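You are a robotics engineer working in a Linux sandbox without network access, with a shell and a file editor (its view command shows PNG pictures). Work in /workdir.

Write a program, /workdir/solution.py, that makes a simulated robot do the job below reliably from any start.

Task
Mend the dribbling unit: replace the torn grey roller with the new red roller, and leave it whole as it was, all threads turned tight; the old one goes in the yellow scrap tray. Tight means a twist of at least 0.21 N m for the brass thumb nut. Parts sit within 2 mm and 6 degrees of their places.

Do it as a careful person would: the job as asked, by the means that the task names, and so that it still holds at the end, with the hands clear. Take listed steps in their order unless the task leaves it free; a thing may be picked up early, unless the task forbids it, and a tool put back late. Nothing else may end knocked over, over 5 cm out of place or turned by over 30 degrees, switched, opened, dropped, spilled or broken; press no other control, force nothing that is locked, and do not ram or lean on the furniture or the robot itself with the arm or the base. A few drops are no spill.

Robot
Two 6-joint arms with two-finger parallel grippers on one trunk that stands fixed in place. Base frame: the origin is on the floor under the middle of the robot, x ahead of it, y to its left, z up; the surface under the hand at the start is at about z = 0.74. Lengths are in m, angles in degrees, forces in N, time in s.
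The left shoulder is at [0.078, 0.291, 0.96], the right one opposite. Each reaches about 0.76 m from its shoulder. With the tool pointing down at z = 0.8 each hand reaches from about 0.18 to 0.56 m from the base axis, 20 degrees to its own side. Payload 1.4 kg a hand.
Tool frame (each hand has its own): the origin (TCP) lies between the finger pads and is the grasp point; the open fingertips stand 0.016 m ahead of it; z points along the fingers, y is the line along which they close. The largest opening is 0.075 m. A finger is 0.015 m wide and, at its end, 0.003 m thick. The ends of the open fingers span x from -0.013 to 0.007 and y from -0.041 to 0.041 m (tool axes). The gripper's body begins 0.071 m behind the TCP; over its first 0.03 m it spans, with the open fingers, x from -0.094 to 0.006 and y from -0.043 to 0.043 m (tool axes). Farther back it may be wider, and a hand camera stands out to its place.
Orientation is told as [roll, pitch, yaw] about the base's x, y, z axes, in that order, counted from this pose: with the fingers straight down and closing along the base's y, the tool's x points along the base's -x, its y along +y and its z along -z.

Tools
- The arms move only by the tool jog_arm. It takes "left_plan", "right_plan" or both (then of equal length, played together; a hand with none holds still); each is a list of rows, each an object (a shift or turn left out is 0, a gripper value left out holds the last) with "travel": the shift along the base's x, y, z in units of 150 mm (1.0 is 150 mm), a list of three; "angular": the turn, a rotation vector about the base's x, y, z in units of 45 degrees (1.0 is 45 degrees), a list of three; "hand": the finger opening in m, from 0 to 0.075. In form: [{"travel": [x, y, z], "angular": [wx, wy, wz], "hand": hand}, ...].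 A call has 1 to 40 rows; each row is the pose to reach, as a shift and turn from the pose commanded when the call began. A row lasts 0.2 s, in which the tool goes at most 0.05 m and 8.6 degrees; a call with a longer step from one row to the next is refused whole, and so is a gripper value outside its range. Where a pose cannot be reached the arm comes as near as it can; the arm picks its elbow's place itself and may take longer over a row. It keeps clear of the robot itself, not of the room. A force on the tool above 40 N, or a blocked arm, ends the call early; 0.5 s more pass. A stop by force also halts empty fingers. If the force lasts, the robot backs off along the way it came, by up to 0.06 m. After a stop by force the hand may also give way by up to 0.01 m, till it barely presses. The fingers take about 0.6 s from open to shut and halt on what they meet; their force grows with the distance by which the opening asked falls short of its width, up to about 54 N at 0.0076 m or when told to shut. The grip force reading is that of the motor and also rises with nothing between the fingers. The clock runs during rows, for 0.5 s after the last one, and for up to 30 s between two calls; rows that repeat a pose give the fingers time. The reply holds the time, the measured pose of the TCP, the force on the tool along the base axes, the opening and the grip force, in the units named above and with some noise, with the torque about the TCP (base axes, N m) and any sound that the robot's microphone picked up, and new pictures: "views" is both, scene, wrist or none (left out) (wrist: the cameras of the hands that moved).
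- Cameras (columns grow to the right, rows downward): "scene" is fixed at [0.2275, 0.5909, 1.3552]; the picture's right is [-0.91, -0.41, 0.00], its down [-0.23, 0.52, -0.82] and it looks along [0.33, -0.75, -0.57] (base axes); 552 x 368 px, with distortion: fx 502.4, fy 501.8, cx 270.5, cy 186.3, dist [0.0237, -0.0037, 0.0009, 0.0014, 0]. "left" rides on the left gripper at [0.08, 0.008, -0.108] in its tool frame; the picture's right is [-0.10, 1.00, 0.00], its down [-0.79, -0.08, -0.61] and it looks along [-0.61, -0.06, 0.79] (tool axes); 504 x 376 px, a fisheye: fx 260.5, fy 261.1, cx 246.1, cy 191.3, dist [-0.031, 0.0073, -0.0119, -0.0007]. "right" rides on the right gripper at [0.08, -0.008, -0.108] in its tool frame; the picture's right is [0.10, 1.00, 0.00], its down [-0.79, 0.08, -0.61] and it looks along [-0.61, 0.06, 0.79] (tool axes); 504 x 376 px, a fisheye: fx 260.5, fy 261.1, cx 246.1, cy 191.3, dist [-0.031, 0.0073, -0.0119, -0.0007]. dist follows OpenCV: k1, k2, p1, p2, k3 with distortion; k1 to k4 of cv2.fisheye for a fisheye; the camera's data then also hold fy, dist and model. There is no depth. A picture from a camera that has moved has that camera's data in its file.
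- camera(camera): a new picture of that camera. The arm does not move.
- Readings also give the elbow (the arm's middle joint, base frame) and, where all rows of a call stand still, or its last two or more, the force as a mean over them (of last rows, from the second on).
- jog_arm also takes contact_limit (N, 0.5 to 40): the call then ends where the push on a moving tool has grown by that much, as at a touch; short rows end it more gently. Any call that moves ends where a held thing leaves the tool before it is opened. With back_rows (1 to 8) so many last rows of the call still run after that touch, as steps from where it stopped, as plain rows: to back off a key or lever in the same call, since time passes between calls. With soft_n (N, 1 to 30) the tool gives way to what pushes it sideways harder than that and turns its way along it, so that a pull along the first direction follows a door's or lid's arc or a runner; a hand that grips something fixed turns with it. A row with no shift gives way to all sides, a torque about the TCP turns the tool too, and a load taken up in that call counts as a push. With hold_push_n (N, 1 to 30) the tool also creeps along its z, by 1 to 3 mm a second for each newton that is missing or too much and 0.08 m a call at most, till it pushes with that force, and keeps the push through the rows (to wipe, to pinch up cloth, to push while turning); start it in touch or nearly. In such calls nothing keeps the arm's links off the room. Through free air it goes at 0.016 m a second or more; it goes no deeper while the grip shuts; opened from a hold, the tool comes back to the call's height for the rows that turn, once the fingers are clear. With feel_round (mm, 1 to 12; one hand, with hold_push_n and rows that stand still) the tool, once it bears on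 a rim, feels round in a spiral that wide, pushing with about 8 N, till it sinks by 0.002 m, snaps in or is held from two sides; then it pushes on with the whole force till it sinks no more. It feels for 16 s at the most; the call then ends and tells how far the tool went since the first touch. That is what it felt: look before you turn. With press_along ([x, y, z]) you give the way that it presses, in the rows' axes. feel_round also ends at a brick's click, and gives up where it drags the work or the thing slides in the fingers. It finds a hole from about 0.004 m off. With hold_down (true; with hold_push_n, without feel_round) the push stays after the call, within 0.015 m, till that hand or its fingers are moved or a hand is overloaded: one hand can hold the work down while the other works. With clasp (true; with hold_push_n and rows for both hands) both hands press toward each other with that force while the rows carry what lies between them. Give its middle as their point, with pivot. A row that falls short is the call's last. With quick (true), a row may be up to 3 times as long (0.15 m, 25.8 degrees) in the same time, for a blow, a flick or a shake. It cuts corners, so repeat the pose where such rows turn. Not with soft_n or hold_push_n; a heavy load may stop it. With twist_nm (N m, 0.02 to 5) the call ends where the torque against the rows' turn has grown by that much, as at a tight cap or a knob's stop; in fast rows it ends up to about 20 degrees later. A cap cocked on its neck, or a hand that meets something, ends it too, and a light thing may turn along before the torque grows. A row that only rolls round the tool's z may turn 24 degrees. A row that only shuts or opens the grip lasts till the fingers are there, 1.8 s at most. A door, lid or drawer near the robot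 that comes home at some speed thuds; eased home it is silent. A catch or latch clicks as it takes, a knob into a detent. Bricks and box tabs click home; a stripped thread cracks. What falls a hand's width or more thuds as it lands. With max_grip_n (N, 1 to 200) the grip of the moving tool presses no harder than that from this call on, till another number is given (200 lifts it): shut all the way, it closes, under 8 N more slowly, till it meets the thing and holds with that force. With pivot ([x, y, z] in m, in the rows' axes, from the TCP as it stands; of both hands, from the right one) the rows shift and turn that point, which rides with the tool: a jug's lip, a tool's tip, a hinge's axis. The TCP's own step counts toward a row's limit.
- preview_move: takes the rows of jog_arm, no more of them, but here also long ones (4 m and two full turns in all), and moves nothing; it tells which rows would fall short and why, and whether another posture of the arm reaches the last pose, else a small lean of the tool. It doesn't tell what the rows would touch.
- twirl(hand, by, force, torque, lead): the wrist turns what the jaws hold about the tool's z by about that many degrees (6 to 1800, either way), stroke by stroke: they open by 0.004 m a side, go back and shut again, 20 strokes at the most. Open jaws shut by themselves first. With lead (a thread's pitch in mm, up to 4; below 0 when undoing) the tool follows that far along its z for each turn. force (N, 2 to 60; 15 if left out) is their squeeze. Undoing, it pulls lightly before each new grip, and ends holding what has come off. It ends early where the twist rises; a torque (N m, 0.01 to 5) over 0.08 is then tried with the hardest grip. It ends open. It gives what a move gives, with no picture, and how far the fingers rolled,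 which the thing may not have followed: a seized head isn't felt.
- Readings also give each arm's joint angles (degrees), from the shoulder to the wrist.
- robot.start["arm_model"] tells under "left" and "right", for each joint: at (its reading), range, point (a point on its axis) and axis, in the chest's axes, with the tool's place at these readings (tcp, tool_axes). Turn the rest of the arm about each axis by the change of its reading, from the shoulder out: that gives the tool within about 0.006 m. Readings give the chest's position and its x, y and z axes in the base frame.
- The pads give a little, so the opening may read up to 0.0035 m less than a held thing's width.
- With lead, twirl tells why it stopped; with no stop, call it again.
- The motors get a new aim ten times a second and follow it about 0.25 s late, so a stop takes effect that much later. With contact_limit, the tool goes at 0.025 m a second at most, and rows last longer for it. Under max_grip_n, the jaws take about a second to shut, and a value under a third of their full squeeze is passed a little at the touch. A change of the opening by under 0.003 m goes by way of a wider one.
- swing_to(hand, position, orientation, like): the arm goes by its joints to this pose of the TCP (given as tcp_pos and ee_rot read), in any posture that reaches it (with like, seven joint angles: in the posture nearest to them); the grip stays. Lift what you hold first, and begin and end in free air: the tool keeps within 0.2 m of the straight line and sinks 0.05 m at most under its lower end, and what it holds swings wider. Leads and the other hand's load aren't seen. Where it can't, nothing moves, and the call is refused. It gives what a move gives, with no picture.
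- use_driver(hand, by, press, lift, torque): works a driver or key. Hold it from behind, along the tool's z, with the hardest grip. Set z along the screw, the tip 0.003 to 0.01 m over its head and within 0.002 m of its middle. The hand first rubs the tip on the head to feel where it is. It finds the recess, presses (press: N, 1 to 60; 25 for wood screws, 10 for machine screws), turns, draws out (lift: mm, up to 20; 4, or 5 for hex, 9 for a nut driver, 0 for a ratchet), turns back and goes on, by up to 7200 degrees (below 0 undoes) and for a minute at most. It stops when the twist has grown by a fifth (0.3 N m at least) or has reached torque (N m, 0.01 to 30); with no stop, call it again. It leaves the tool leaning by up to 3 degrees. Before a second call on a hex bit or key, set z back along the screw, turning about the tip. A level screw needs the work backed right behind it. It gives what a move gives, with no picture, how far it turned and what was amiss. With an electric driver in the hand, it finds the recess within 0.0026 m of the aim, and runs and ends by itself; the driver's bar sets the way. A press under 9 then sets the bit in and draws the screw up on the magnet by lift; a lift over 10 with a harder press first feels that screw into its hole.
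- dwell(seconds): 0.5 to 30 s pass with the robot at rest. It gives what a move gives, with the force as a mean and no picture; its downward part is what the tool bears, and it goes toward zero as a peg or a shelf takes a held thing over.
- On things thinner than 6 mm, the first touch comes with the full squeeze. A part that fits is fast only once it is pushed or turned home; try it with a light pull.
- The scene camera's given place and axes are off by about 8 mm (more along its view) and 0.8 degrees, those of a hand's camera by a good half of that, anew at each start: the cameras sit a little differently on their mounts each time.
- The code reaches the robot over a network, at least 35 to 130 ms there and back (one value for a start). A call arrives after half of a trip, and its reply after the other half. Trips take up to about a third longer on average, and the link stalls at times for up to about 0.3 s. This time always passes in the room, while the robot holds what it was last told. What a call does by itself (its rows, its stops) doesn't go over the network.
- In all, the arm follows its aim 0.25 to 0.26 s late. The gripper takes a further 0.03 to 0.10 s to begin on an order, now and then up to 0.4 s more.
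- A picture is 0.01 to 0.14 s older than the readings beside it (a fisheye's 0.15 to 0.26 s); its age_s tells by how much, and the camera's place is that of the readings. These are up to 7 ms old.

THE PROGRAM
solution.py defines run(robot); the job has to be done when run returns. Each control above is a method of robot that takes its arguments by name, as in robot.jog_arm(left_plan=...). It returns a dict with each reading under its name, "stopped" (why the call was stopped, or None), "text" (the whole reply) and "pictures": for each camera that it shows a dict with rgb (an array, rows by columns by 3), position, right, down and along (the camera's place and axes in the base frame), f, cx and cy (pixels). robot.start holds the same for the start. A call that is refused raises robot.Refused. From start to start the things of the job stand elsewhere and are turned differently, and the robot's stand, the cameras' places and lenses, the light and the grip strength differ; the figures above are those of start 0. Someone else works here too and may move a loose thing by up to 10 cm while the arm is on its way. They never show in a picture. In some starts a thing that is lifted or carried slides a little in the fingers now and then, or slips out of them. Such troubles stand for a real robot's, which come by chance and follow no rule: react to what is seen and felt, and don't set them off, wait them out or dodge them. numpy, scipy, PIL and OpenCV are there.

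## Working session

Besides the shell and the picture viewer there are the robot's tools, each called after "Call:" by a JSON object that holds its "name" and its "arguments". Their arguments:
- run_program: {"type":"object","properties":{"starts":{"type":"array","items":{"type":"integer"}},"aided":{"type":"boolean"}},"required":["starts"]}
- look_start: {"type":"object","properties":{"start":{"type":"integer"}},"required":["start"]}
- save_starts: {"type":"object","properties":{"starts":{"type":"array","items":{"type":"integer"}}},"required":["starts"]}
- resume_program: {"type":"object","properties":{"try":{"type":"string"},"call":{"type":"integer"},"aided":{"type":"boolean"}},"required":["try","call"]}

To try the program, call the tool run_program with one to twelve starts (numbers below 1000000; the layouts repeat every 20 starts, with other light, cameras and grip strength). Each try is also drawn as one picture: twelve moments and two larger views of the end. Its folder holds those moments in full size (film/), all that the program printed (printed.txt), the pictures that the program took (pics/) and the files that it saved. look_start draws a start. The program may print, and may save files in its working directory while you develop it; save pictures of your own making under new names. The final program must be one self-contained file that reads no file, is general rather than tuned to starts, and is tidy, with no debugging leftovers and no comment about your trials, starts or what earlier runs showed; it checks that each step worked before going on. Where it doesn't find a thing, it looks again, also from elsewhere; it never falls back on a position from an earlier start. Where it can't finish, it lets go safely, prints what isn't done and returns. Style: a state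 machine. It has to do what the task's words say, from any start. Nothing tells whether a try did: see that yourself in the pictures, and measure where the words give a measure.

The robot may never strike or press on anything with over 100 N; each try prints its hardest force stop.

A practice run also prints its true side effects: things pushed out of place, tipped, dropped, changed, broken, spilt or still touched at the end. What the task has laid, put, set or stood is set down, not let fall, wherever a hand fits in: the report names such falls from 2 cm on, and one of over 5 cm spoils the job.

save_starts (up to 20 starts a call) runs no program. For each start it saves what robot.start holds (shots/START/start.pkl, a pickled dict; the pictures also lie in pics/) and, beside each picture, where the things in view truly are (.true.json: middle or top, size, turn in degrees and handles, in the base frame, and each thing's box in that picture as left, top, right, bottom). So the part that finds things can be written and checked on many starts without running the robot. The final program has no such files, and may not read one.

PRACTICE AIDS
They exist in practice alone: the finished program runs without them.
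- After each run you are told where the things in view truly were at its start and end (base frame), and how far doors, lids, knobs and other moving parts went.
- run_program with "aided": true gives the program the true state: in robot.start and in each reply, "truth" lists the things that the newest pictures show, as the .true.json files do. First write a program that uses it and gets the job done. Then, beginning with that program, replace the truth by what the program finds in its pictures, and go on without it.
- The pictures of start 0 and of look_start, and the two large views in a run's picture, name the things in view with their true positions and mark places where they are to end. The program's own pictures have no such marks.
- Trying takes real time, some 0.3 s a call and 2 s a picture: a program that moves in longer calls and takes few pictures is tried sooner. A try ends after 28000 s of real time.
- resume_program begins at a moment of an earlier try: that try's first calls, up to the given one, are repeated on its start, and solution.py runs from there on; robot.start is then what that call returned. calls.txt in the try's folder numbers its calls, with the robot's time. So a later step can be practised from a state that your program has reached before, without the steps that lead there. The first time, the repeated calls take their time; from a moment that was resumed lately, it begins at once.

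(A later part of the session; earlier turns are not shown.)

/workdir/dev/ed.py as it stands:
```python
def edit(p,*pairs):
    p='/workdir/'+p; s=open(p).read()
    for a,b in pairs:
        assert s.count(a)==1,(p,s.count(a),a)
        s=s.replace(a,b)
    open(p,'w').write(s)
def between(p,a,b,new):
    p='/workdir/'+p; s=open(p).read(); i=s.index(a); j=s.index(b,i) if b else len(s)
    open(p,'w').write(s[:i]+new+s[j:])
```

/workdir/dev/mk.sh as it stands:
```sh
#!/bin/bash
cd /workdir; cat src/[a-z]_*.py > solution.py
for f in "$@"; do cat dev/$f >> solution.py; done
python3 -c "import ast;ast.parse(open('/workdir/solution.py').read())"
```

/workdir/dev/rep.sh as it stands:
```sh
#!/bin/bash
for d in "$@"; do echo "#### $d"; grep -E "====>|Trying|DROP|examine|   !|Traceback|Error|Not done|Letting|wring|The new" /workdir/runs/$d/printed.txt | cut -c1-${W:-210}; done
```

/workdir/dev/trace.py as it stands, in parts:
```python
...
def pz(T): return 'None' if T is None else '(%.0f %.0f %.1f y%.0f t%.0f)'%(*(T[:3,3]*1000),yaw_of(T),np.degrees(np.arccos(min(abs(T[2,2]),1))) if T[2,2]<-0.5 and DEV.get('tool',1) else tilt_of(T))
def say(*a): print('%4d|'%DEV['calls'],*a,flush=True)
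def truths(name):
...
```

Call:
{"name": "run_program", "arguments": {"starts": [18,11,15], "aided": true}}

```text
start 18: the program ran to its end; ended at 240 s after 122 calls; force stops 0; side effects: none; picture: runs/035_start18/film.png
truly, at the start (base frame, m): new red roller middle [0.606, 0.107, 0.753], turned -78.0 degrees; blue clamp bridge middle [0.491, 0.05, 0.797], turned -90.0 degrees; brass thumb nut middle [0.507, 0.102, 0.803], turned -90.0 degrees; brass thumb nut middle [0.507, -0.002, 0.803], turned -90.0 degrees; torn grey roller middle [0.476, 0.05, 0.778], turned -90.0 degrees; yellow scrap tray top [0.5, -0.21, 0.744], turned -90.0 degrees; sponge middle [0.24, 0.27, 0.756]; yellow scrap tray middle [0.5, -0.21, 0.757], turned -90.0 degrees; orange ball middle [0.49, 0.4, 0.765], turned -90.0 degrees
truly, at the end (base frame, m): new red roller middle [0.355, 0.11, 0.753], turned -150.0 degrees; blue clamp bridge middle [0.491, 0.05, 0.797], turned -90.0 degrees; brass thumb nut middle [0.507, 0.102, 0.803], turned -90.0 degrees; brass thumb nut middle [0.507, -0.002, 0.803], turned -90.0 degrees; torn grey roller middle [0.476, 0.05, 0.778], turned -90.0 degrees; yellow scrap tray top [0.5, -0.21, 0.744], turned -90.0 degrees; sponge middle [0.24, 0.27, 0.756]; orange ball middle [0.49, 0.4, 0.765], turned -90.0 degrees; yellow scrap tray middle [0.5, -0.21, 0.757], turned -90.0 degrees; leaflet middle [0.768, -0.026, 0.873], turned -93.0 degrees
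]
  93|     refit c6 0.52 m0.56 (387 109 763.3 y-0 t1) [0.1 0.3 0.1 0.3 -0.0 -0.0]
  94|   press l (386 119 761.9 y-91 t30) lag [-2.4 0.8 -11.0] o25.0 F[-2.0 0.0 4.5] Tz-0.03 3s
  95|   lower [2.2 0.7][384 111 753] y-90 t16 4s
  99|     learn l 0.57 n317 [0.1 -0.0 -0.4 0.1 -0.0 0.1]
  99|     refit c6 0.54 m0.57 (388 109 753.9 y-0 t0) [2.2 -0.2 0.2 -0.7 0.0 -0.3]
  99|   release [507 102 803] y-90 t0 [507  -2 803] y-90 t0 | [491  50 797] y-90 t0 | [476  50 778] y-90 t0 | [386 111 753] y-90 t7 6s
  99|   merits [-2.0, -2.0] 0s
  99|   merits [-2.0, -2.0] 2s
 100|   travel l (384 106 808.2 y55 t30) lag [-1.1 1.1 -0.5] o73.8 F[0.7 -0.5 -1.7] Tz-0.01 4s
 102|     learn l 0.59 n456 [0.3 0.2 0.2 -0.1 0.7 0.2]
 102|     refit c6 0.64 m0.67 (387 109 754.4 y-1 t1) [-1.0 -0.2 0.4 -0.9 0.0 -0.6]
 102|     refit c6 0.64 m0.67 (387 109 754.5 y-1 t1) [-0.1 -0.1 0.1 -0.1 0.0 -0.1]
 102|     refit c6 0.44 m0.50 (387 109 754.3 y179 t1) [0.0 0.1 -0.1 0.3 -0.0 0.2]
 103|   creep l (385 105 781.3 y54 t29) lag [-0.4 1.4 -1.4] o73.8 F[0.5 -0.3 1.7] Tz-0.01 2s
 105|     learn l 0.58 n385 [0.2 0.5 -0.3 -0.1 -0.2 -0.1]
 105|     refit c6 0.62 m0.66 (388 109 753.4 y-1 t1) [0.5 0.2 -1.0 0.1 -0.0 -0.2]
 106|   creep l (384 105 763.9 y54 t29) lag [-0.9 0.8 -0.7] o73.8 F[-0.1 -0.1 1.4] Tz-0.05 1s
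 110|     learn l 0.58 n486 [-1.1 -0.9 -0.1 0.1 0.0 -0.1]
 110|     refit c6 0.37 m0.40 (390 112 783.0 y-36 t1) [4.8 3.6 -0.6 0.0 0.0 0.3]
 110|   lift new red roller w25 s0.0 [389 114 782] y-126 t9 5s
 110|   choose (358 108 753.0 y-60 t0) 0s
 110|   choose (358 108 753.0 y-60 t0) 0s
 111|   travel l (347 102 797.0 y29 t29) lag [-0.8 -0.5 -1.4] o24.7 F[0.1 0.9 -1.3] Tz0.02 4s
 113|     learn l 0.59 n234 [-0.7 1.2 -1.4 0.2 -0.6 0.2]
 113|     refit c6 0.42 m0.45 (359 110 784.3 y-61 t1) [2.0 1.1 -1.1 0.2 -0.4 -0.4]
 114|   creep l (345 103 774.3 y31 t29) lag [-1.8 1.0 -1.6] o24.7 F[-0.6 0.7 0.7] Tz-0.03 2s
 116|     learn l 0.63 n193 [-1.9 -2.3 -0.1 0.3 -0.8 0.1]
 116|     refit c6 0.44 m0.49 (356 108 762.2 y-59 t1) [1.0 0.1 -0.4 0.1 -0.1 0.6]
 117|   press l (344 101 764.5 y31 t30) lag [-1.4 1.0 -11.4] o24.7 F[-1.3 0.6 1.6] Tz0.00 3s
 118|   lower [1.6 -0.5][355 110 754] y-150 t10 4s
 122|     learn l 0.60 n238 [0.9 0.5 -0.7 -0.2 0.3 -0.1]
 122|     refit c6 0.57 m0.60 (357 108 751.6 y-59 t0) [-0.0 -0.2 -0.8 -0.3 0.4 -0.6]
 122|   release [507 102 803] y-90 t0 [507  -2 803] y-90 t0 | [491  50 797] y-90 t0 | [476  50 778] y-90 t0 | [355 110 753] y-150 t9 5s
 122| maxrss MB 216 cpu 87.414063457

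start 11: the program ran to its end; ended at 235 s after 122 calls; force stops 0; side effects: none; picture: runs/035_start11/film.png
truly, at the start (base frame, m): new red roller middle [0.585, 0.136, 0.753], turned -86.0 degrees; blue clamp bridge middle [0.491, 0.1, 0.797], turned -90.0 degrees; brass thumb nut middle [0.507, 0.152, 0.803], turned -90.0 degrees; brass thumb nut middle [0.507, 0.048, 0.803], turned -90.0 degrees; torn grey roller middle [0.476, 0.1, 0.778], turned -90.0 degrees; yellow scrap tray top [0.5, -0.16, 0.744], turned -90.0 degrees; sponge middle [0.24, 0.32, 0.756]; yellow scrap tray middle [0.5, -0.16, 0.757], turned -90.0 degrees; orange ball middle [0.49, 0.45, 0.765], turned -90.0 degrees
truly, at the end (base frame, m): new red roller middle [0.385, 0.158, 0.753], turned -90.0 degrees; blue clamp bridge middle [0.491, 0.1, 0.797], turned -90.0 degrees; brass thumb nut middle [0.507, 0.152, 0.803], turned -90.0 degrees; brass thumb nut middle [0.507, 0.048, 0.803], turned -90.0 degrees; torn grey roller middle [0.476, 0.1, 0.778], turned -90.0 degrees; yellow scrap tray top [0.5, -0.16, 0.744], turned -90.0 degrees; sponge middle [0.24, 0.32, 0.756]; yellow scrap tray middle [0.5, -0.16, 0.757], turned -90.0 degrees; leaflet middle [0.764, 0.207, 0.873], turned -104.0 degrees
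  refit c6 0.46 m0.49 (355 158 763.8 y-60 t0) [0.7 0.3 -0.3 0.1 -0.2 0.2]
  94|   press l (349 155 763.9 y30 t29) lag [-1.5 1.0 -11.9] o24.8 F[-1.1 0.1 2.3] Tz0.03 2s
  95|   lower [1.7 0.4][354 160 753] y-150 t27 3s
  99|     learn l 0.65 n269 [0.2 -0.9 -1.6 0.1 -0.5 -0.1]
  99|     refit c6 0.60 m0.62 (354 157 753.1 y-60 t0) [-1.2 -1.1 -0.3 0.1 -0.1 -0.3]
  99|   release [507 152 803] y-90 t0 [507  48 803] y-90 t0 | [491 100 797] y-90 t0 | [476 100 778] y-90 t0 | [354 160 753] y-150 t27 5s
  99|   merits [-2.0, -2.0] 0s
  99|   merits [-2.0, -2.0] 2s
 100|   travel l (355 162 807.7 y-116 t30) lag [-1.5 0.4 -0.2] o73.6 F[1.1 -1.1 -0.9] Tz0.05 5s
 102|     learn l 0.57 n382 [1.0 -2.0 0.1 -0.1 -0.6 -0.3]
 102|     refit c6 0.59 m0.62 (355 158 753.1 y-61 t0) [0.7 1.3 -0.0 -0.2 0.4 -0.9]
 102|     refit c6 0.59 m0.62 (355 158 753.1 y-61 t0) [-0.1 -0.0 -0.0 -0.1 0.2 -0.1]
 102|     refit c6 0.44 m0.51 (355 158 752.4 y119 t0) [0.3 -0.3 -0.6 0.3 -0.5 0.5]
 103|   creep l (359 162 779.8 y-116 t30) lag [0.2 -0.4 -1.3] o73.6 F[-3.4 0.2 1.3] Tz0.01 2s
 105|     learn l 0.58 n356 [0.9 -0.2 0.8 -0.0 0.1 0.0]
 105|     refit c6 0.55 m0.57 (355 158 753.1 y-61 t0) [0.0 -0.0 0.0 0.2 -0.4 0.5]
 106|   creep l (356 161 763.1 y-116 t30) lag [-0.8 -1.7 -1.2] o73.6 F[-3.9 1.4 0.6] Tz-0.03 2s
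 110|     learn l 0.59 n385 [0.3 0.5 -0.4 -0.0 -0.0 0.1]
 110|     refit c6 0.55 m0.58 (352 154 784.7 y-26 t1) [-1.9 -6.5 0.2 0.4 -0.2 -0.4]
 110|   lift new red roller w25 s0.0 [351 155 784] y-116 t27 5s
 110|   choose (386 157 753.0 y-0 t0) 1s
 110|   choose (386 157 753.0 y-0 t0) 1s
 111|   travel l (385 169 796.9 y-89 t31) lag [-1.0 1.0 -1.0] o24.5 F[2.1 -1.1 -2.5] Tz0.01 4s
 113|     learn l 0.59 n401 [-1.5 -1.1 0.1 -0.1 0.2 -0.2]
 113|     refit c6 0.59 m0.61 (384 156 786.8 y0 t0) [-0.0 -0.6 -0.3 -0.2 -0.0 0.0]
 114|   creep l (385 167 772.6 y-90 t31) lag [-1.9 -0.1 -1.7] o24.5 F[-4.0 0.5 0.3] Tz0.05 2s
 116|     learn l 0.62 n350 [0.4 0.2 1.0 -0.1 0.1 0.1]
 116|     refit c6 0.55 m0.58 (386 156 763.0 y-1 t0) [0.0 0.1 0.0 0.1 -0.0 -0.1]
 117|   press l (385 168 763.7 y-90 t30) lag [-2.1 -0.1 -11.5] o24.5 F[-0.7 0.8 3.6] Tz0.02 3s
 118|   lower [1.4 0.9][385 159 753] y-90 t27 4s
 122|     learn l 0.61 n367 [0.1 0.8 -0.7 0.2 -0.0 0.1]
 122|     refit c6 0.57 m0.60 (386 156 753.7 y-1 t0) [0.4 0.0 -0.3 -0.3 0.0 -0.1]
 122|   release [507 152 803] y-90 t0 [507  48 803] y-90 t0 | [491 100 797] y-90 t0 | [476 100 778] y-90 t0 | [385 158 753] y-90 t27 4s
 122| maxrss MB 219 cpu 85.547831406

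start 15: the program ran to its end; ended at 229 s after 112 calls; force stops 0; side effects: none; picture: runs/035_start15/film.png
truly, at the start (base frame, m): new red roller middle [0.59, 0.359, 0.753], turned -167.0 degrees; blue clamp bridge middle [0.491, 0.15, 0.797], turned -90.0 degrees; brass thumb nut middle [0.507, 0.202, 0.803], turned -90.0 degrees; brass thumb nut middle [0.507, 0.098, 0.803], turned -90.0 degrees; torn grey roller middle [0.476, 0.15, 0.778], turned -90.0 degrees; yellow scrap tray top [0.5, -0.11, 0.744], turned -90.0 degrees; sponge middle [0.24, 0.37, 0.756]; yellow scrap tray middle [0.5, -0.11, 0.757], turned -90.0 degrees; orange ball middle [0.49, 0.5, 0.765], turned -90.0 degrees
truly, at the end (base frame, m): new red roller middle [0.377, 0.279, 0.753], turned 175.0 degrees; blue clamp bridge middle [0.491, 0.15, 0.797], turned -90.0 degrees; brass thumb nut middle [0.507, 0.202, 0.803], turned -90.0 degrees; brass thumb nut middle [0.507, 0.098, 0.803], turned -90.0 degrees; torn grey roller middle [0.476, 0.15, 0.778], turned -90.0 degrees; yellow scrap tray top [0.5, -0.11, 0.744], turned -90.0 degrees; sponge middle [0.24, 0.37, 0.756]; orange ball middle [0.49, 0.5, 0.765], turned -90.0 degrees; yellow scrap tray middle [0.5, -0.11, 0.757], turned -90.0 degrees; leaflet middle [0.746, 0.068, 0.873], turned -90.0 degrees
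    learn l 0.56 n131 [0.2 0.1 1.1 0.0 0.6 0.2]
  83|     refit c6 0.35 m0.39 (381 273 765.3 y-90 t0) [0.5 -0.0 -0.1 -0.0 -0.0 -0.1]
  84|   press l (372 273 760.3 y-2 t30) lag [-1.1 -0.3 -12.7] o25.1 F[-5.1 0.4 13.0] Tz0.04 3s
  85|   lower [2.9 0.2][383 277 753] y176 t49 4s
  89|     learn l 0.58 n174 [0.1 -0.2 -1.1 0.0 -0.5 -0.0]
  89|     refit c6 0.47 m0.50 (381 272 752.6 y-90 t0) [0.1 -0.5 -0.7 -0.0 0.1 -0.6]
  89|   release [507 202 803] y-90 t0 [507  98 803] y-90 t0 | [491 150 797] y-90 t0 | [476 150 778] y-90 t0 | [383 277 753] y176 t49 4s
  89|   merits [-2.0, -inf] 0s
  89|   merits [-2.0, -inf] 1s
  90|   travel l (377 275 808.0 y-36 t30) lag [0.3 -0.3 0.6] o73.0 F[-0.4 -0.9 -1.9] Tz0.01 3s
  92|     learn l 0.49 n244 [0.7 -0.7 0.5 0.1 0.3 -0.4]
  92|     refit c6 0.60 m0.63 (381 273 753.4 y-91 t1) [0.2 0.5 0.7 0.0 0.4 -0.5]
  92|     refit c6 0.60 m0.63 (381 273 753.4 y-91 t1) [-0.1 0.0 0.1 0.0 0.1 -0.0]
  92|     refit c6 0.42 m0.49 (381 273 753.0 y90 t0) [0.1 -0.2 -0.3 -0.0 -0.6 0.4]
  93|   creep l (376 275 779.3 y-36 t30) lag [-0.8 -1.3 -1.2] o73.0 F[-1.3 -0.4 1.9] Tz-0.02 2s
  95|     learn l 0.57 n198 [1.0 -0.5 -0.1 0.0 -0.2 0.1]
  95|     refit c6 0.58 m0.60 (381 273 752.8 y-91 t0) [0.4 -0.3 -0.5 -0.0 -0.2 0.1]
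  96|   creep l (376 277 762.0 y-35 t29) lag [-1.6 0.3 -1.4] o73.0 F[-1.7 -1.7 2.2] Tz0.00 1s
 100|     refit c6 0.35 m0.36 (384 271 785.1 y-124 t1) [1.4 -1.8 0.3 0.3 0.3 1.7]
 100|   lift new red roller w25 s0.0 [386 275 784] y142 t52 5s
 100|   choose (378 272 753.0 y-90 t0) 0s
 100|   choose (378 272 753.0 y-90 t0) 0s
 101|   travel l (369 273 796.5 y-1 t30) lag [-0.6 0.5 -0.4] o25.0 F[0.4 -0.2 -3.7] Tz0.06 4s
 103|     learn l 0.53 n191 [-0.1 0.2 -0.2 -0.0 0.1 -0.1]
 103|     refit c6 0.41 m0.45 (379 273 786.4 y-89 t0) [1.7 -0.2 -1.0 -0.0 -0.5 0.1]
 104|   creep l (365 273 771.0 y-2 t29) lag [-3.1 0.4 -2.4] o25.0 F[-1.5 -0.1 1.4] Tz0.01 2s
 106|     learn l 0.58 n124 [0.6 -0.2 0.2 -0.0 0.1 0.2]
 106|     refit c6 0.40 m0.43 (376 272 760.8 y-91 t1) [0.6 -0.1 -0.2 0.0 0.1 -0.0]
 107|   press l (366 273 762.5 y-2 t29) lag [-2.7 0.2 -11.1] o25.0 F[-1.1 0.6 2.7] Tz-0.01 3s
 108|   lower [1.2 -0.7][377 277 753] y175 t53 3s
 112|     learn l 0.58 n167 [0.1 -0.4 0.2 -0.0 -0.1 -0.0]
 112|     refit c6 0.50 m0.54 (375 274 752.6 y-91 t0) [-1.4 2.5 0.4 -0.0 -0.6 -0.6]
 112|   release [507 202 803] y-90 t0 [507  98 803] y-90 t0 | [491 150 797] y-90 t0 | [476 150 778] y-90 t0 | [377 279 753] y175 t43 5s
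 112| maxrss MB 223 cpu 91.48041805
```

```bash
cd /workdir; for s in 18 11 15; do echo "## $s"; grep -E "lift |TROUBLE|examine|   !" runs/035_start$s/printed.txt | cut -c1-170; grep -B1 -E "lift " runs/035_start$s/printed.txt | grep refit | cut -c1-150; done
```

```text
## 18
  41|   lift new red roller w25 s0.0 [607 105 779] y-33 t1 5s
  64|   lift new red roller w25 s0.0 [388 110 784] y-56 t2 5s
  87|   lift new red roller w25 s0.0 [369 106 783] y-108 t16 4s
 110|   lift new red roller w25 s0.0 [389 114 782] y-126 t9 5s
  41|     refit c6 0.53 m0.56 (610 104 779.2 y57 t2) [4.3 -2.6 0.6 0.5 1.2 -4.4]
  64|     refit c6 0.51 m0.53 (390 108 785.0 y34 t0) [2.3 0.6 0.0 0.3 0.2 -1.4]
  87|     refit c6 0.51 m0.54 (371 104 783.3 y-18 t1) [-1.4 -5.4 1.6 0.4 -0.1 1.1]
 110|     refit c6 0.37 m0.40 (390 112 783.0 y-36 t1) [4.8 3.6 -0.6 0.0 0.0 0.3]
## 11
  41|   lift new red roller w25 s0.0 [587 131 782] y-38 t28 5s
  64|   lift new red roller w25 s0.0 [388 104 781] y-127 t27 5s
  87|   lift new red roller w25 s0.0 [370 158 784] y-171 t27 5s
 110|   lift new red roller w25 s0.0 [351 155 784] y-116 t27 5s
  41|     refit c6 0.56 m0.64 (588 129 783.3 y52 t2) [5.3 -3.1 0.3 0.5 0.7 -0.8]
  64|     refit c6 0.39 m0.42 (388 101 782.2 y-37 t1) [4.8 3.5 0.2 -0.0 -0.0 -1.2]
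  87|     refit c6 0.47 m0.49 (371 155 782.9 y-80 t0) [1.3 -0.5 -0.3 0.1 -0.6 -0.1]
 110|     refit c6 0.55 m0.58 (352 154 784.7 y-26 t1) [-1.9 -6.5 0.2 0.4 -0.2 -0.4]
## 15
  33| TROUBLE the new red roller is no longer where it was seen [668 325 753] y144 t161
  43|   examine True [688.4 327.0 740.0] (664 343 753.3 y-121 t1) [668 325 753] y144 t161 20s
  54|   lift new red roller w25 s0.0 [673 325 778] y177 t158 5s
  55|    ! jog_arm ['stopped in row 11 (left hand): the held thing left the tool; the commanded pose is now the measured one']
  56| TROUBLE stopped in row 11 (left hand): the held thing left the tool; the commanded pose is now the measured one [593 330 753] y-164 t56
  66|   examine True [617.4 354.6 740.0] (589 342 754.4 y-70 t1) [593 330 753] y-164 t56 26s
  77|   lift new red roller w25 s0.0 [594 328 784] y147 t47 5s
 100|   lift new red roller w25 s0.0 [386 275 784] y142 t52 5s
  54|     refit c6 0.33 m0.40 (677 341 779.1 y-88 t1) [14.0 1.5 -1.6 -0.0 -0.3 -2.0]
  77|     refit c6 0.38 m0.41 (589 339 785.0 y-119 t1) [2.6 -1.6 2.6 0.2 0.3 1.8]
 100|     refit c6 0.35 m0.36 (384 271 785.1 y-124 t1) [1.4 -1.8 0.3 0.3 0.3 1.7]
```

```bash
cd /workdir; python3 - <<'E'
import sys; sys.path.insert(0,'/workdir/dev')
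from ed import *
edit('dev/trace.py',("def say(*a): print('%4d|'%DEV['calls'],*a,flush=True)","""_print=print
def say(*a):
    if 'f' not in DEV: DEV['f']=open('trace.txt','w')
    _print('%4d|'%DEV['calls'],*a,flush=True,file=DEV['f'])
def print(*a): say(*a); _print(*[str(x)[:110] for x in a])"""))
E
sed -i 's#printed.txt#trace.txt#' dev/rep.sh; dev/mk.sh trace.py
```

```text
(no output)
```

Call:
{"name": "run_program", "arguments": {"starts": [100,102,108,109,110,112,113,116,118,119], "aided": true}}

```text
start 100: the program ran to its end; ended at 1265 s after 581 calls; force stops 0; side effects: none; picture: runs/036_start100/film.png
truly, at the start (base frame, m): new red roller middle [0.611, -0.029, 0.753], turned -150.0 degrees; blue clamp bridge middle [0.491, 0.05, 0.797], turned -90.0 degrees; brass thumb nut middle [0.507, 0.102, 0.803], turned -90.0 degrees; brass thumb nut middle [0.507, -0.002, 0.803], turned -90.0 degrees; torn grey roller middle [0.476, 0.05, 0.778], turned -90.0 degrees; yellow scrap tray top [0.5, -0.21, 0.744], turned -90.0 degrees; sponge middle [0.24, 0.27, 0.756]; yellow scrap tray middle [0.5, -0.21, 0.757], turned -90.0 degrees; orange ball middle [0.49, 0.4, 0.765], turned -90.0 degrees
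truly, at the end (base frame, m): new red roller middle [0.476, 0.05, 0.778], turned -90.0 degrees; blue clamp bridge middle [0.491, 0.049, 0.797], turned -90.0 degrees; brass thumb nut middle [0.507, 0.102, 0.803], turned 96.0 degrees; brass thumb nut middle [0.507, -0.002, 0.803], turned 118.0 degrees; torn grey roller middle [0.497, -0.189, 0.757], turned -91.0 degrees; yellow scrap tray top [0.5, -0.21, 0.744], turned -90.0 degrees; sponge middle [0.24, 0.27, 0.756]; orange ball middle [0.49, 0.4, 0.765], turned -90.0 degrees; yellow scrap tray middle [0.5, -0.21, 0.757], turned -90.0 degrees
Trying to fit the new roller: the new red roller does not show between the fingers
The new roller is in, both thumb nuts are tight and the torn roller lies in the tray.

start 102: the program ran to its end; ended at 1245 s after 573 calls; force stops 0; side effects: none; picture: runs/036_start102/film.png
truly, at the start (base frame, m): new red roller middle [0.512, 0.177, 0.753], turned 9.0 degrees; blue clamp bridge middle [0.491, 0.05, 0.797], turned -90.0 degrees; brass thumb nut middle [0.507, 0.102, 0.803], turned -90.0 degrees; brass thumb nut middle [0.507, -0.002, 0.803], turned -90.0 degrees; torn grey roller middle [0.476, 0.05, 0.778], turned -90.0 degrees; yellow scrap tray top [0.5, -0.21, 0.744], turned -90.0 degrees; sponge middle [0.24, 0.27, 0.756]; yellow scrap tray middle [0.5, -0.21, 0.757], turned -90.0 degrees; orange ball middle [0.49, 0.4, 0.765], turned -90.0 degrees
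truly, at the end (base frame, m): new red roller middle [0.476, 0.05, 0.778], turned -90.0 degrees; blue clamp bridge middle [0.491, 0.049, 0.797], turned -90.0 degrees; brass thumb nut middle [0.507, 0.102, 0.803], turned 96.0 degrees; brass thumb nut middle [0.507, -0.002, 0.803], turned 19.0 degrees; torn grey roller middle [0.498, -0.192, 0.757], turned -90.0 degrees; yellow scrap tray top [0.5, -0.21, 0.744], turned -90.0 degrees; sponge middle [0.24, 0.27, 0.756]; orange ball middle [0.49, 0.4, 0.765], turned -90.0 degrees; yellow scrap tray middle [0.5, -0.21, 0.757], turned -90.0 degrees; oil can middle [0.64, -0.45, 0.833], turned 60.0 degrees
The new roller is in, both thumb nuts are tight and the torn roller lies in the tray.

start 108: the program ran to its end; ended at 1314 s after 611 calls; force stops 0; side effects: none; picture: runs/036_start108/film.png
truly, at the start (base frame, m): new red roller middle [0.389, 0.157, 0.753], turned 158.0 degrees; blue clamp bridge middle [0.541, 0.1, 0.797], turned -90.0 degrees; brass thumb nut middle [0.557, 0.152, 0.803], turned -90.0 degrees; brass thumb nut middle [0.557, 0.048, 0.803], turned -90.0 degrees; torn grey roller middle [0.526, 0.1, 0.778], turned -90.0 degrees; yellow scrap tray top [0.55, -0.16, 0.744], turned -90.0 degrees; sponge middle [0.29, 0.32, 0.756]; yellow scrap tray middle [0.55, -0.16, 0.757], turned -90.0 degrees; orange ball middle [0.54, 0.45, 0.765], turned -90.0 degrees
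truly, at the end (base frame, m): new red roller middle [0.526, 0.1, 0.778], turned -90.0 degrees; blue clamp bridge middle [0.542, 0.1, 0.797], turned -90.0 degrees; brass thumb nut middle [0.557, 0.152, 0.803], turned 101.0 degrees; brass thumb nut middle [0.557, 0.048, 0.803], turned -12.0 degrees; torn grey roller middle [0.545, -0.142, 0.757], turned -90.0 degrees; yellow scrap tray top [0.55, -0.16, 0.744], turned -90.0 degrees; sponge middle [0.29, 0.32, 0.756]; orange ball middle [0.54, 0.45, 0.765], turned -90.0 degrees; yellow scrap tray middle [0.55, -0.16, 0.757], turned -90.0 degrees
The new roller is in, both thumb nuts are tight and the torn roller lies in the tray.

start 109: the program ran to its end; ended at 1308 s after 600 calls; force stops 0; side effects: none; picture: runs/036_start109/film.png
truly, at the start (base frame, m): new red roller middle [0.431, 0.206, 0.753], turned 23.0 degrees; blue clamp bridge middle [0.541, 0.1, 0.797], turned -90.0 degrees; brass thumb nut middle [0.557, 0.152, 0.803], turned -90.0 degrees; brass thumb nut middle [0.557, 0.048, 0.803], turned -90.0 degrees; torn grey roller middle [0.526, 0.1, 0.778], turned -90.0 degrees; yellow scrap tray top [0.55, -0.16, 0.744], turned -90.0 degrees; sponge middle [0.29, 0.32, 0.756]; yellow scrap tray middle [0.55, -0.16, 0.757], turned -90.0 degrees; orange ball middle [0.54, 0.45, 0.765], turned -90.0 degrees
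truly, at the end (base frame, m): new red roller middle [0.526, 0.1, 0.778], turned -90.0 degrees; blue clamp bridge middle [0.542, 0.1, 0.797], turned -90.0 degrees; brass thumb nut middle [0.557, 0.152, 0.803], turned -28.0 degrees; brass thumb nut middle [0.557, 0.048, 0.803], turned -99.0 degrees; torn grey roller middle [0.552, -0.146, 0.757], turned -91.0 degrees; yellow scrap tray top [0.55, -0.159, 0.744], turned -90.0 degrees; sponge middle [0.29, 0.32, 0.756]; orange ball middle [0.54, 0.45, 0.765], turned -90.0 degrees
Trying to put the bridge back: the blue clamp bridge is no longer where it was seen
The new roller is in, both thumb nuts are tight and the torn roller lies in the tray.

start 110: the program ran to its end; ended at 1329 s after 618 calls; force stops 0; side effects: none; picture: runs/036_start110/film.png
truly, at the start (base frame, m): new red roller middle [0.42, 0.132, 0.753], turned 94.0 degrees; blue clamp bridge middle [0.491, -0.05, 0.797], turned -90.0 degrees; brass thumb nut middle [0.507, 0.002, 0.803], turned -90.0 degrees; brass thumb nut middle [0.507, -0.102, 0.803], turned -90.0 degrees; torn grey roller middle [0.476, -0.05, 0.778], turned -90.0 degrees; yellow scrap tray top [0.5, -0.31, 0.744], turned -90.0 degrees; sponge middle [0.24, 0.17, 0.756]; yellow scrap tray middle [0.5, -0.31, 0.757], turned -90.0 degrees; orange ball middle [0.49, 0.3, 0.765], turned -90.0 degrees; leaflet middle [0.708, -0.08, 0.873], turned -91.0 degrees
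truly, at the end (base frame, m): new red roller middle [0.476, -0.05, 0.778], turned -90.0 degrees; blue clamp bridge middle [0.492, -0.05, 0.797], turned -90.0 degrees; brass thumb nut middle [0.507, 0.002, 0.803], turned 25.0 degrees; brass thumb nut middle [0.507, -0.102, 0.803], turned 122.0 degrees; torn grey roller middle [0.502, -0.293, 0.757], turned -90.0 degrees; yellow scrap tray top [0.5, -0.31, 0.744], turned -90.0 degrees; sponge middle [0.24, 0.17, 0.756]; orange ball middle [0.49, 0.3, 0.765], turned -90.0 degrees; yellow scrap tray middle [0.5, -0.31, 0.757], turned -90.0 degrees
The new roller is in, both thumb nuts are tight and the torn roller lies in the tray.

start 112: the program ran to its end; ended at 1231 s after 595 calls; force stops 0; side effects: none; picture: runs/036_start112/film.png
truly, at the start (base frame, m): new red roller middle [0.385, 0.119, 0.753], turned -59.0 degrees; blue clamp bridge middle [0.491, 0.15, 0.797], turned -90.0 degrees; brass thumb nut middle [0.507, 0.202, 0.803], turned -90.0 degrees; brass thumb nut middle [0.507, 0.098, 0.803], turned -90.0 degrees; torn grey roller middle [0.476, 0.15, 0.778], turned -90.0 degrees; yellow scrap tray top [0.5, -0.11, 0.744], turned -90.0 degrees; sponge middle [0.24, 0.37, 0.756]; yellow scrap tray middle [0.5, -0.11, 0.757], turned -90.0 degrees; orange ball middle [0.49, 0.5, 0.765], turned -90.0 degrees
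truly, at the end (base frame, m): new red roller middle [0.476, 0.15, 0.778], turned -90.0 degrees; blue clamp bridge middle [0.491, 0.151, 0.797], turned -90.0 degrees; brass thumb nut middle [0.507, 0.202, 0.803], turned 100.0 degrees; brass thumb nut middle [0.507, 0.098, 0.803], turned 48.0 degrees; torn grey roller middle [0.5, -0.093, 0.757], turned -54.0 degrees; yellow scrap tray top [0.502, -0.112, 0.744], turned -90.0 degrees; sponge middle [0.24, 0.37, 0.756]; orange ball middle [0.49, 0.5, 0.765], turned -90.0 degrees; yellow scrap tray middle [0.502, -0.112, 0.757], turned -90.0 degrees; oil can middle [0.64, -0.35, 0.833], turned 60.0 degrees
The new roller is in, both thumb nuts are tight and the torn roller lies in the tray.

start 113: the program ran to its end; ended at 1278 s after 590 calls; force stops 0; side effects: none; picture: runs/036_start113/film.png
truly, at the start (base frame, m): new red roller middle [0.584, 0.13, 0.753], turned -82.0 degrees; blue clamp bridge middle [0.491, 0.05, 0.797], turned -90.0 degrees; brass thumb nut middle [0.507, 0.102, 0.803], turned -90.0 degrees; brass thumb nut middle [0.507, -0.002, 0.803], turned -90.0 degrees; torn grey roller middle [0.476, 0.05, 0.778], turned -90.0 degrees; yellow scrap tray top [0.5, -0.21, 0.744], turned -90.0 degrees; sponge middle [0.24, 0.27, 0.756]; yellow scrap tray middle [0.5, -0.21, 0.757], turned -90.0 degrees
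truly, at the end (base frame, m): new red roller middle [0.476, 0.05, 0.778], turned -90.0 degrees; blue clamp bridge middle [0.491, 0.049, 0.797], turned -90.0 degrees; brass thumb nut middle [0.507, 0.102, 0.803], turned 58.0 degrees; brass thumb nut middle [0.507, -0.002, 0.803], turned 37.0 degrees; torn grey roller middle [0.501, -0.193, 0.757], turned -90.0 degrees; yellow scrap tray top [0.5, -0.21, 0.744], turned -90.0 degrees; sponge middle [0.24, 0.27, 0.756]; orange ball middle [0.49, 0.4, 0.765], turned -90.0 degrees; yellow scrap tray middle [0.5, -0.21, 0.757], turned -90.0 degrees
Trying to put the bridge back: the blue clamp bridge is no longer where it was seen
The new roller is in, both thumb nuts are tight and the torn roller lies in the tray.

start 116: the program ran to its end; ended at 1265 s after 583 calls; force stops 0; side effects: none; picture: runs/036_start116/film.png
truly, at the start (base frame, m): new red roller middle [0.365, 0.205, 0.753], turned -29.0 degrees; blue clamp bridge middle [0.491, 0.05, 0.797], turned -90.0 degrees; brass thumb nut middle [0.507, 0.102, 0.803], turned -90.0 degrees; brass thumb nut middle [0.507, -0.002, 0.803], turned -90.0 degrees; torn grey roller middle [0.476, 0.05, 0.778], turned -90.0 degrees; yellow scrap tray top [0.5, -0.21, 0.744], turned -90.0 degrees; sponge middle [0.24, 0.27, 0.756]; yellow scrap tray middle [0.5, -0.21, 0.757], turned -90.0 degrees; orange ball middle [0.49, 0.4, 0.765], turned -90.0 degrees
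truly, at the end (base frame, m): new red roller middle [0.476, 0.05, 0.778], turned -90.0 degrees; blue clamp bridge middle [0.491, 0.051, 0.797], turned -90.0 degrees; brass thumb nut middle [0.507, 0.102, 0.803], turned -23.0 degrees; brass thumb nut middle [0.507, -0.002, 0.803], turned 32.0 degrees; torn grey roller middle [0.502, -0.194, 0.757], turned -90.0 degrees; yellow scrap tray top [0.5, -0.21, 0.744], turned -90.0 degrees; sponge middle [0.24, 0.27, 0.756]; orange ball middle [0.49, 0.4, 0.765], turned -90.0 degrees; yellow scrap tray middle [0.5, -0.21, 0.757], turned -90.0 degrees
Trying to put the torn roller in the tray: stopped in row 6 (right hand): the held thing left the tool; the co
The new roller is in, both thumb nuts are tight and the torn roller lies in the tray.

start 118: the program ran to its end; ended at 1350 s after 627 calls; force stops 0; side effects: none; picture: runs/036_start118/film.png
truly, at the start (base frame, m): new red roller middle [0.606, 0.107, 0.753], turned -78.0 degrees; blue clamp bridge middle [0.491, 0.05, 0.797], turned -90.0 degrees; brass thumb nut middle [0.507, 0.102, 0.803], turned -90.0 degrees; brass thumb nut middle [0.507, -0.002, 0.803], turned -90.0 degrees; torn grey roller middle [0.476, 0.05, 0.778], turned -90.0 degrees; yellow scrap tray top [0.5, -0.21, 0.744], turned -90.0 degrees; sponge middle [0.24, 0.27, 0.756]; yellow scrap tray middle [0.5, -0.21, 0.757], turned -90.0 degrees; orange ball middle [0.49, 0.4, 0.765], turned -90.0 degrees
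truly, at the end (base frame, m): new red roller middle [0.476, 0.05, 0.778], turned -90.0 degrees; blue clamp bridge middle [0.492, 0.05, 0.797], turned -90.0 degrees; brass thumb nut middle [0.507, 0.102, 0.803], turned 24.0 degrees; brass thumb nut middle [0.507, -0.002, 0.803], turned 11.0 degrees; torn grey roller middle [0.498, -0.195, 0.757], turned -90.0 degrees; yellow scrap tray top [0.5, -0.21, 0.744], turned -90.0 degrees; sponge middle [0.24, 0.27, 0.756]; orange ball middle [0.49, 0.4, 0.765], turned -90.0 degrees; yellow scrap tray middle [0.5, -0.21, 0.757], turned -90.0 degrees
The new roller is in, both thumb nuts are tight and the torn roller lies in the tray.

start 119: the program ran to its end; ended at 1267 s after 618 calls; force stops 0; side effects: none; picture: runs/036_start119/film.png
truly, at the start (base frame, m): new red roller middle [0.519, 0.303, 0.756], turned -154.0 degrees; blue clamp bridge middle [0.491, 0.1, 0.797], turned -90.0 degrees; brass thumb nut middle [0.507, 0.152, 0.803], turned -90.0 degrees; brass thumb nut middle [0.507, 0.048, 0.803], turned -90.0 degrees; torn grey roller middle [0.476, 0.1, 0.778], turned -90.0 degrees; yellow scrap tray top [0.5, -0.16, 0.744], turned -90.0 degrees; sponge middle [0.24, 0.32, 0.756]; yellow scrap tray middle [0.5, -0.16, 0.757], turned -90.0 degrees; orange ball middle [0.49, 0.45, 0.765], turned -90.0 degrees; leaflet middle [0.72, 0.197, 0.873], turned -89.0 degrees
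truly, at the end (base frame, m): new red roller middle [0.476, 0.1, 0.778], turned -90.0 degrees; blue clamp bridge middle [0.492, 0.099, 0.797], turned -90.0 degrees; brass thumb nut middle [0.507, 0.152, 0.803], turned 89.0 degrees; brass thumb nut middle [0.507, 0.048, 0.803], turned 89.0 degrees; torn grey roller middle [0.498, -0.144, 0.757], turned -90.0 degrees; yellow scrap tray top [0.5, -0.16, 0.744], turned -90.0 degrees; sponge middle [0.24, 0.32, 0.756]; orange ball middle [0.49, 0.45, 0.765], turned -90.0 degrees; yellow scrap tray middle [0.5, -0.16, 0.757], turned -90.0 degrees
Trying to put the torn roller in the tray: the torn grey roller does not get to its place as it is held
The new roller is in, both thumb nuts are tight and the torn roller lies in the tray.
```

```bash
cd /workdir; ls; wc -l src/*.py; cat dev/mk.sh; cat dev/rep.sh; ls runs | tail -15
```

```text
ckpt
dev
pics
runs
shots
solution.py
src
src_old1
src_old2
src_old3
src_old4
src_old5
start0
v
  107 src/a_geo.py
  149 src/b_model.py
  198 src/c_parts.py
  219 src/d_vis.py
  247 src/e_arm.py
  163 src/f_find.py
  251 src/g_bench.py
  271 src/h_carry.py
  289 src/i_job.py
 1894 total
#!/bin/bash
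cd /workdir; cat src/[a-z]_*.py > solution.py
for f in "$@"; do cat dev/$f >> solution.py; done
python3 -c "import ast;ast.parse(open('/workdir/solution.py').read())"
#!/bin/bash
for d in "$@"; do echo "#### $d"; grep -E "====>|Trying|DROP|examine|   !|Traceback|Error|Not done|Letting|wring|The new" /workdir/runs/$d/trace.txt | cut -c1-${W:-210}; done
034_start6
034_start9
035_start11
035_start15
035_start18
036_start100
036_start102
036_start108
036_start109
036_start110
036_start112
036_start113
036_start116
036_start118
036_start119
```

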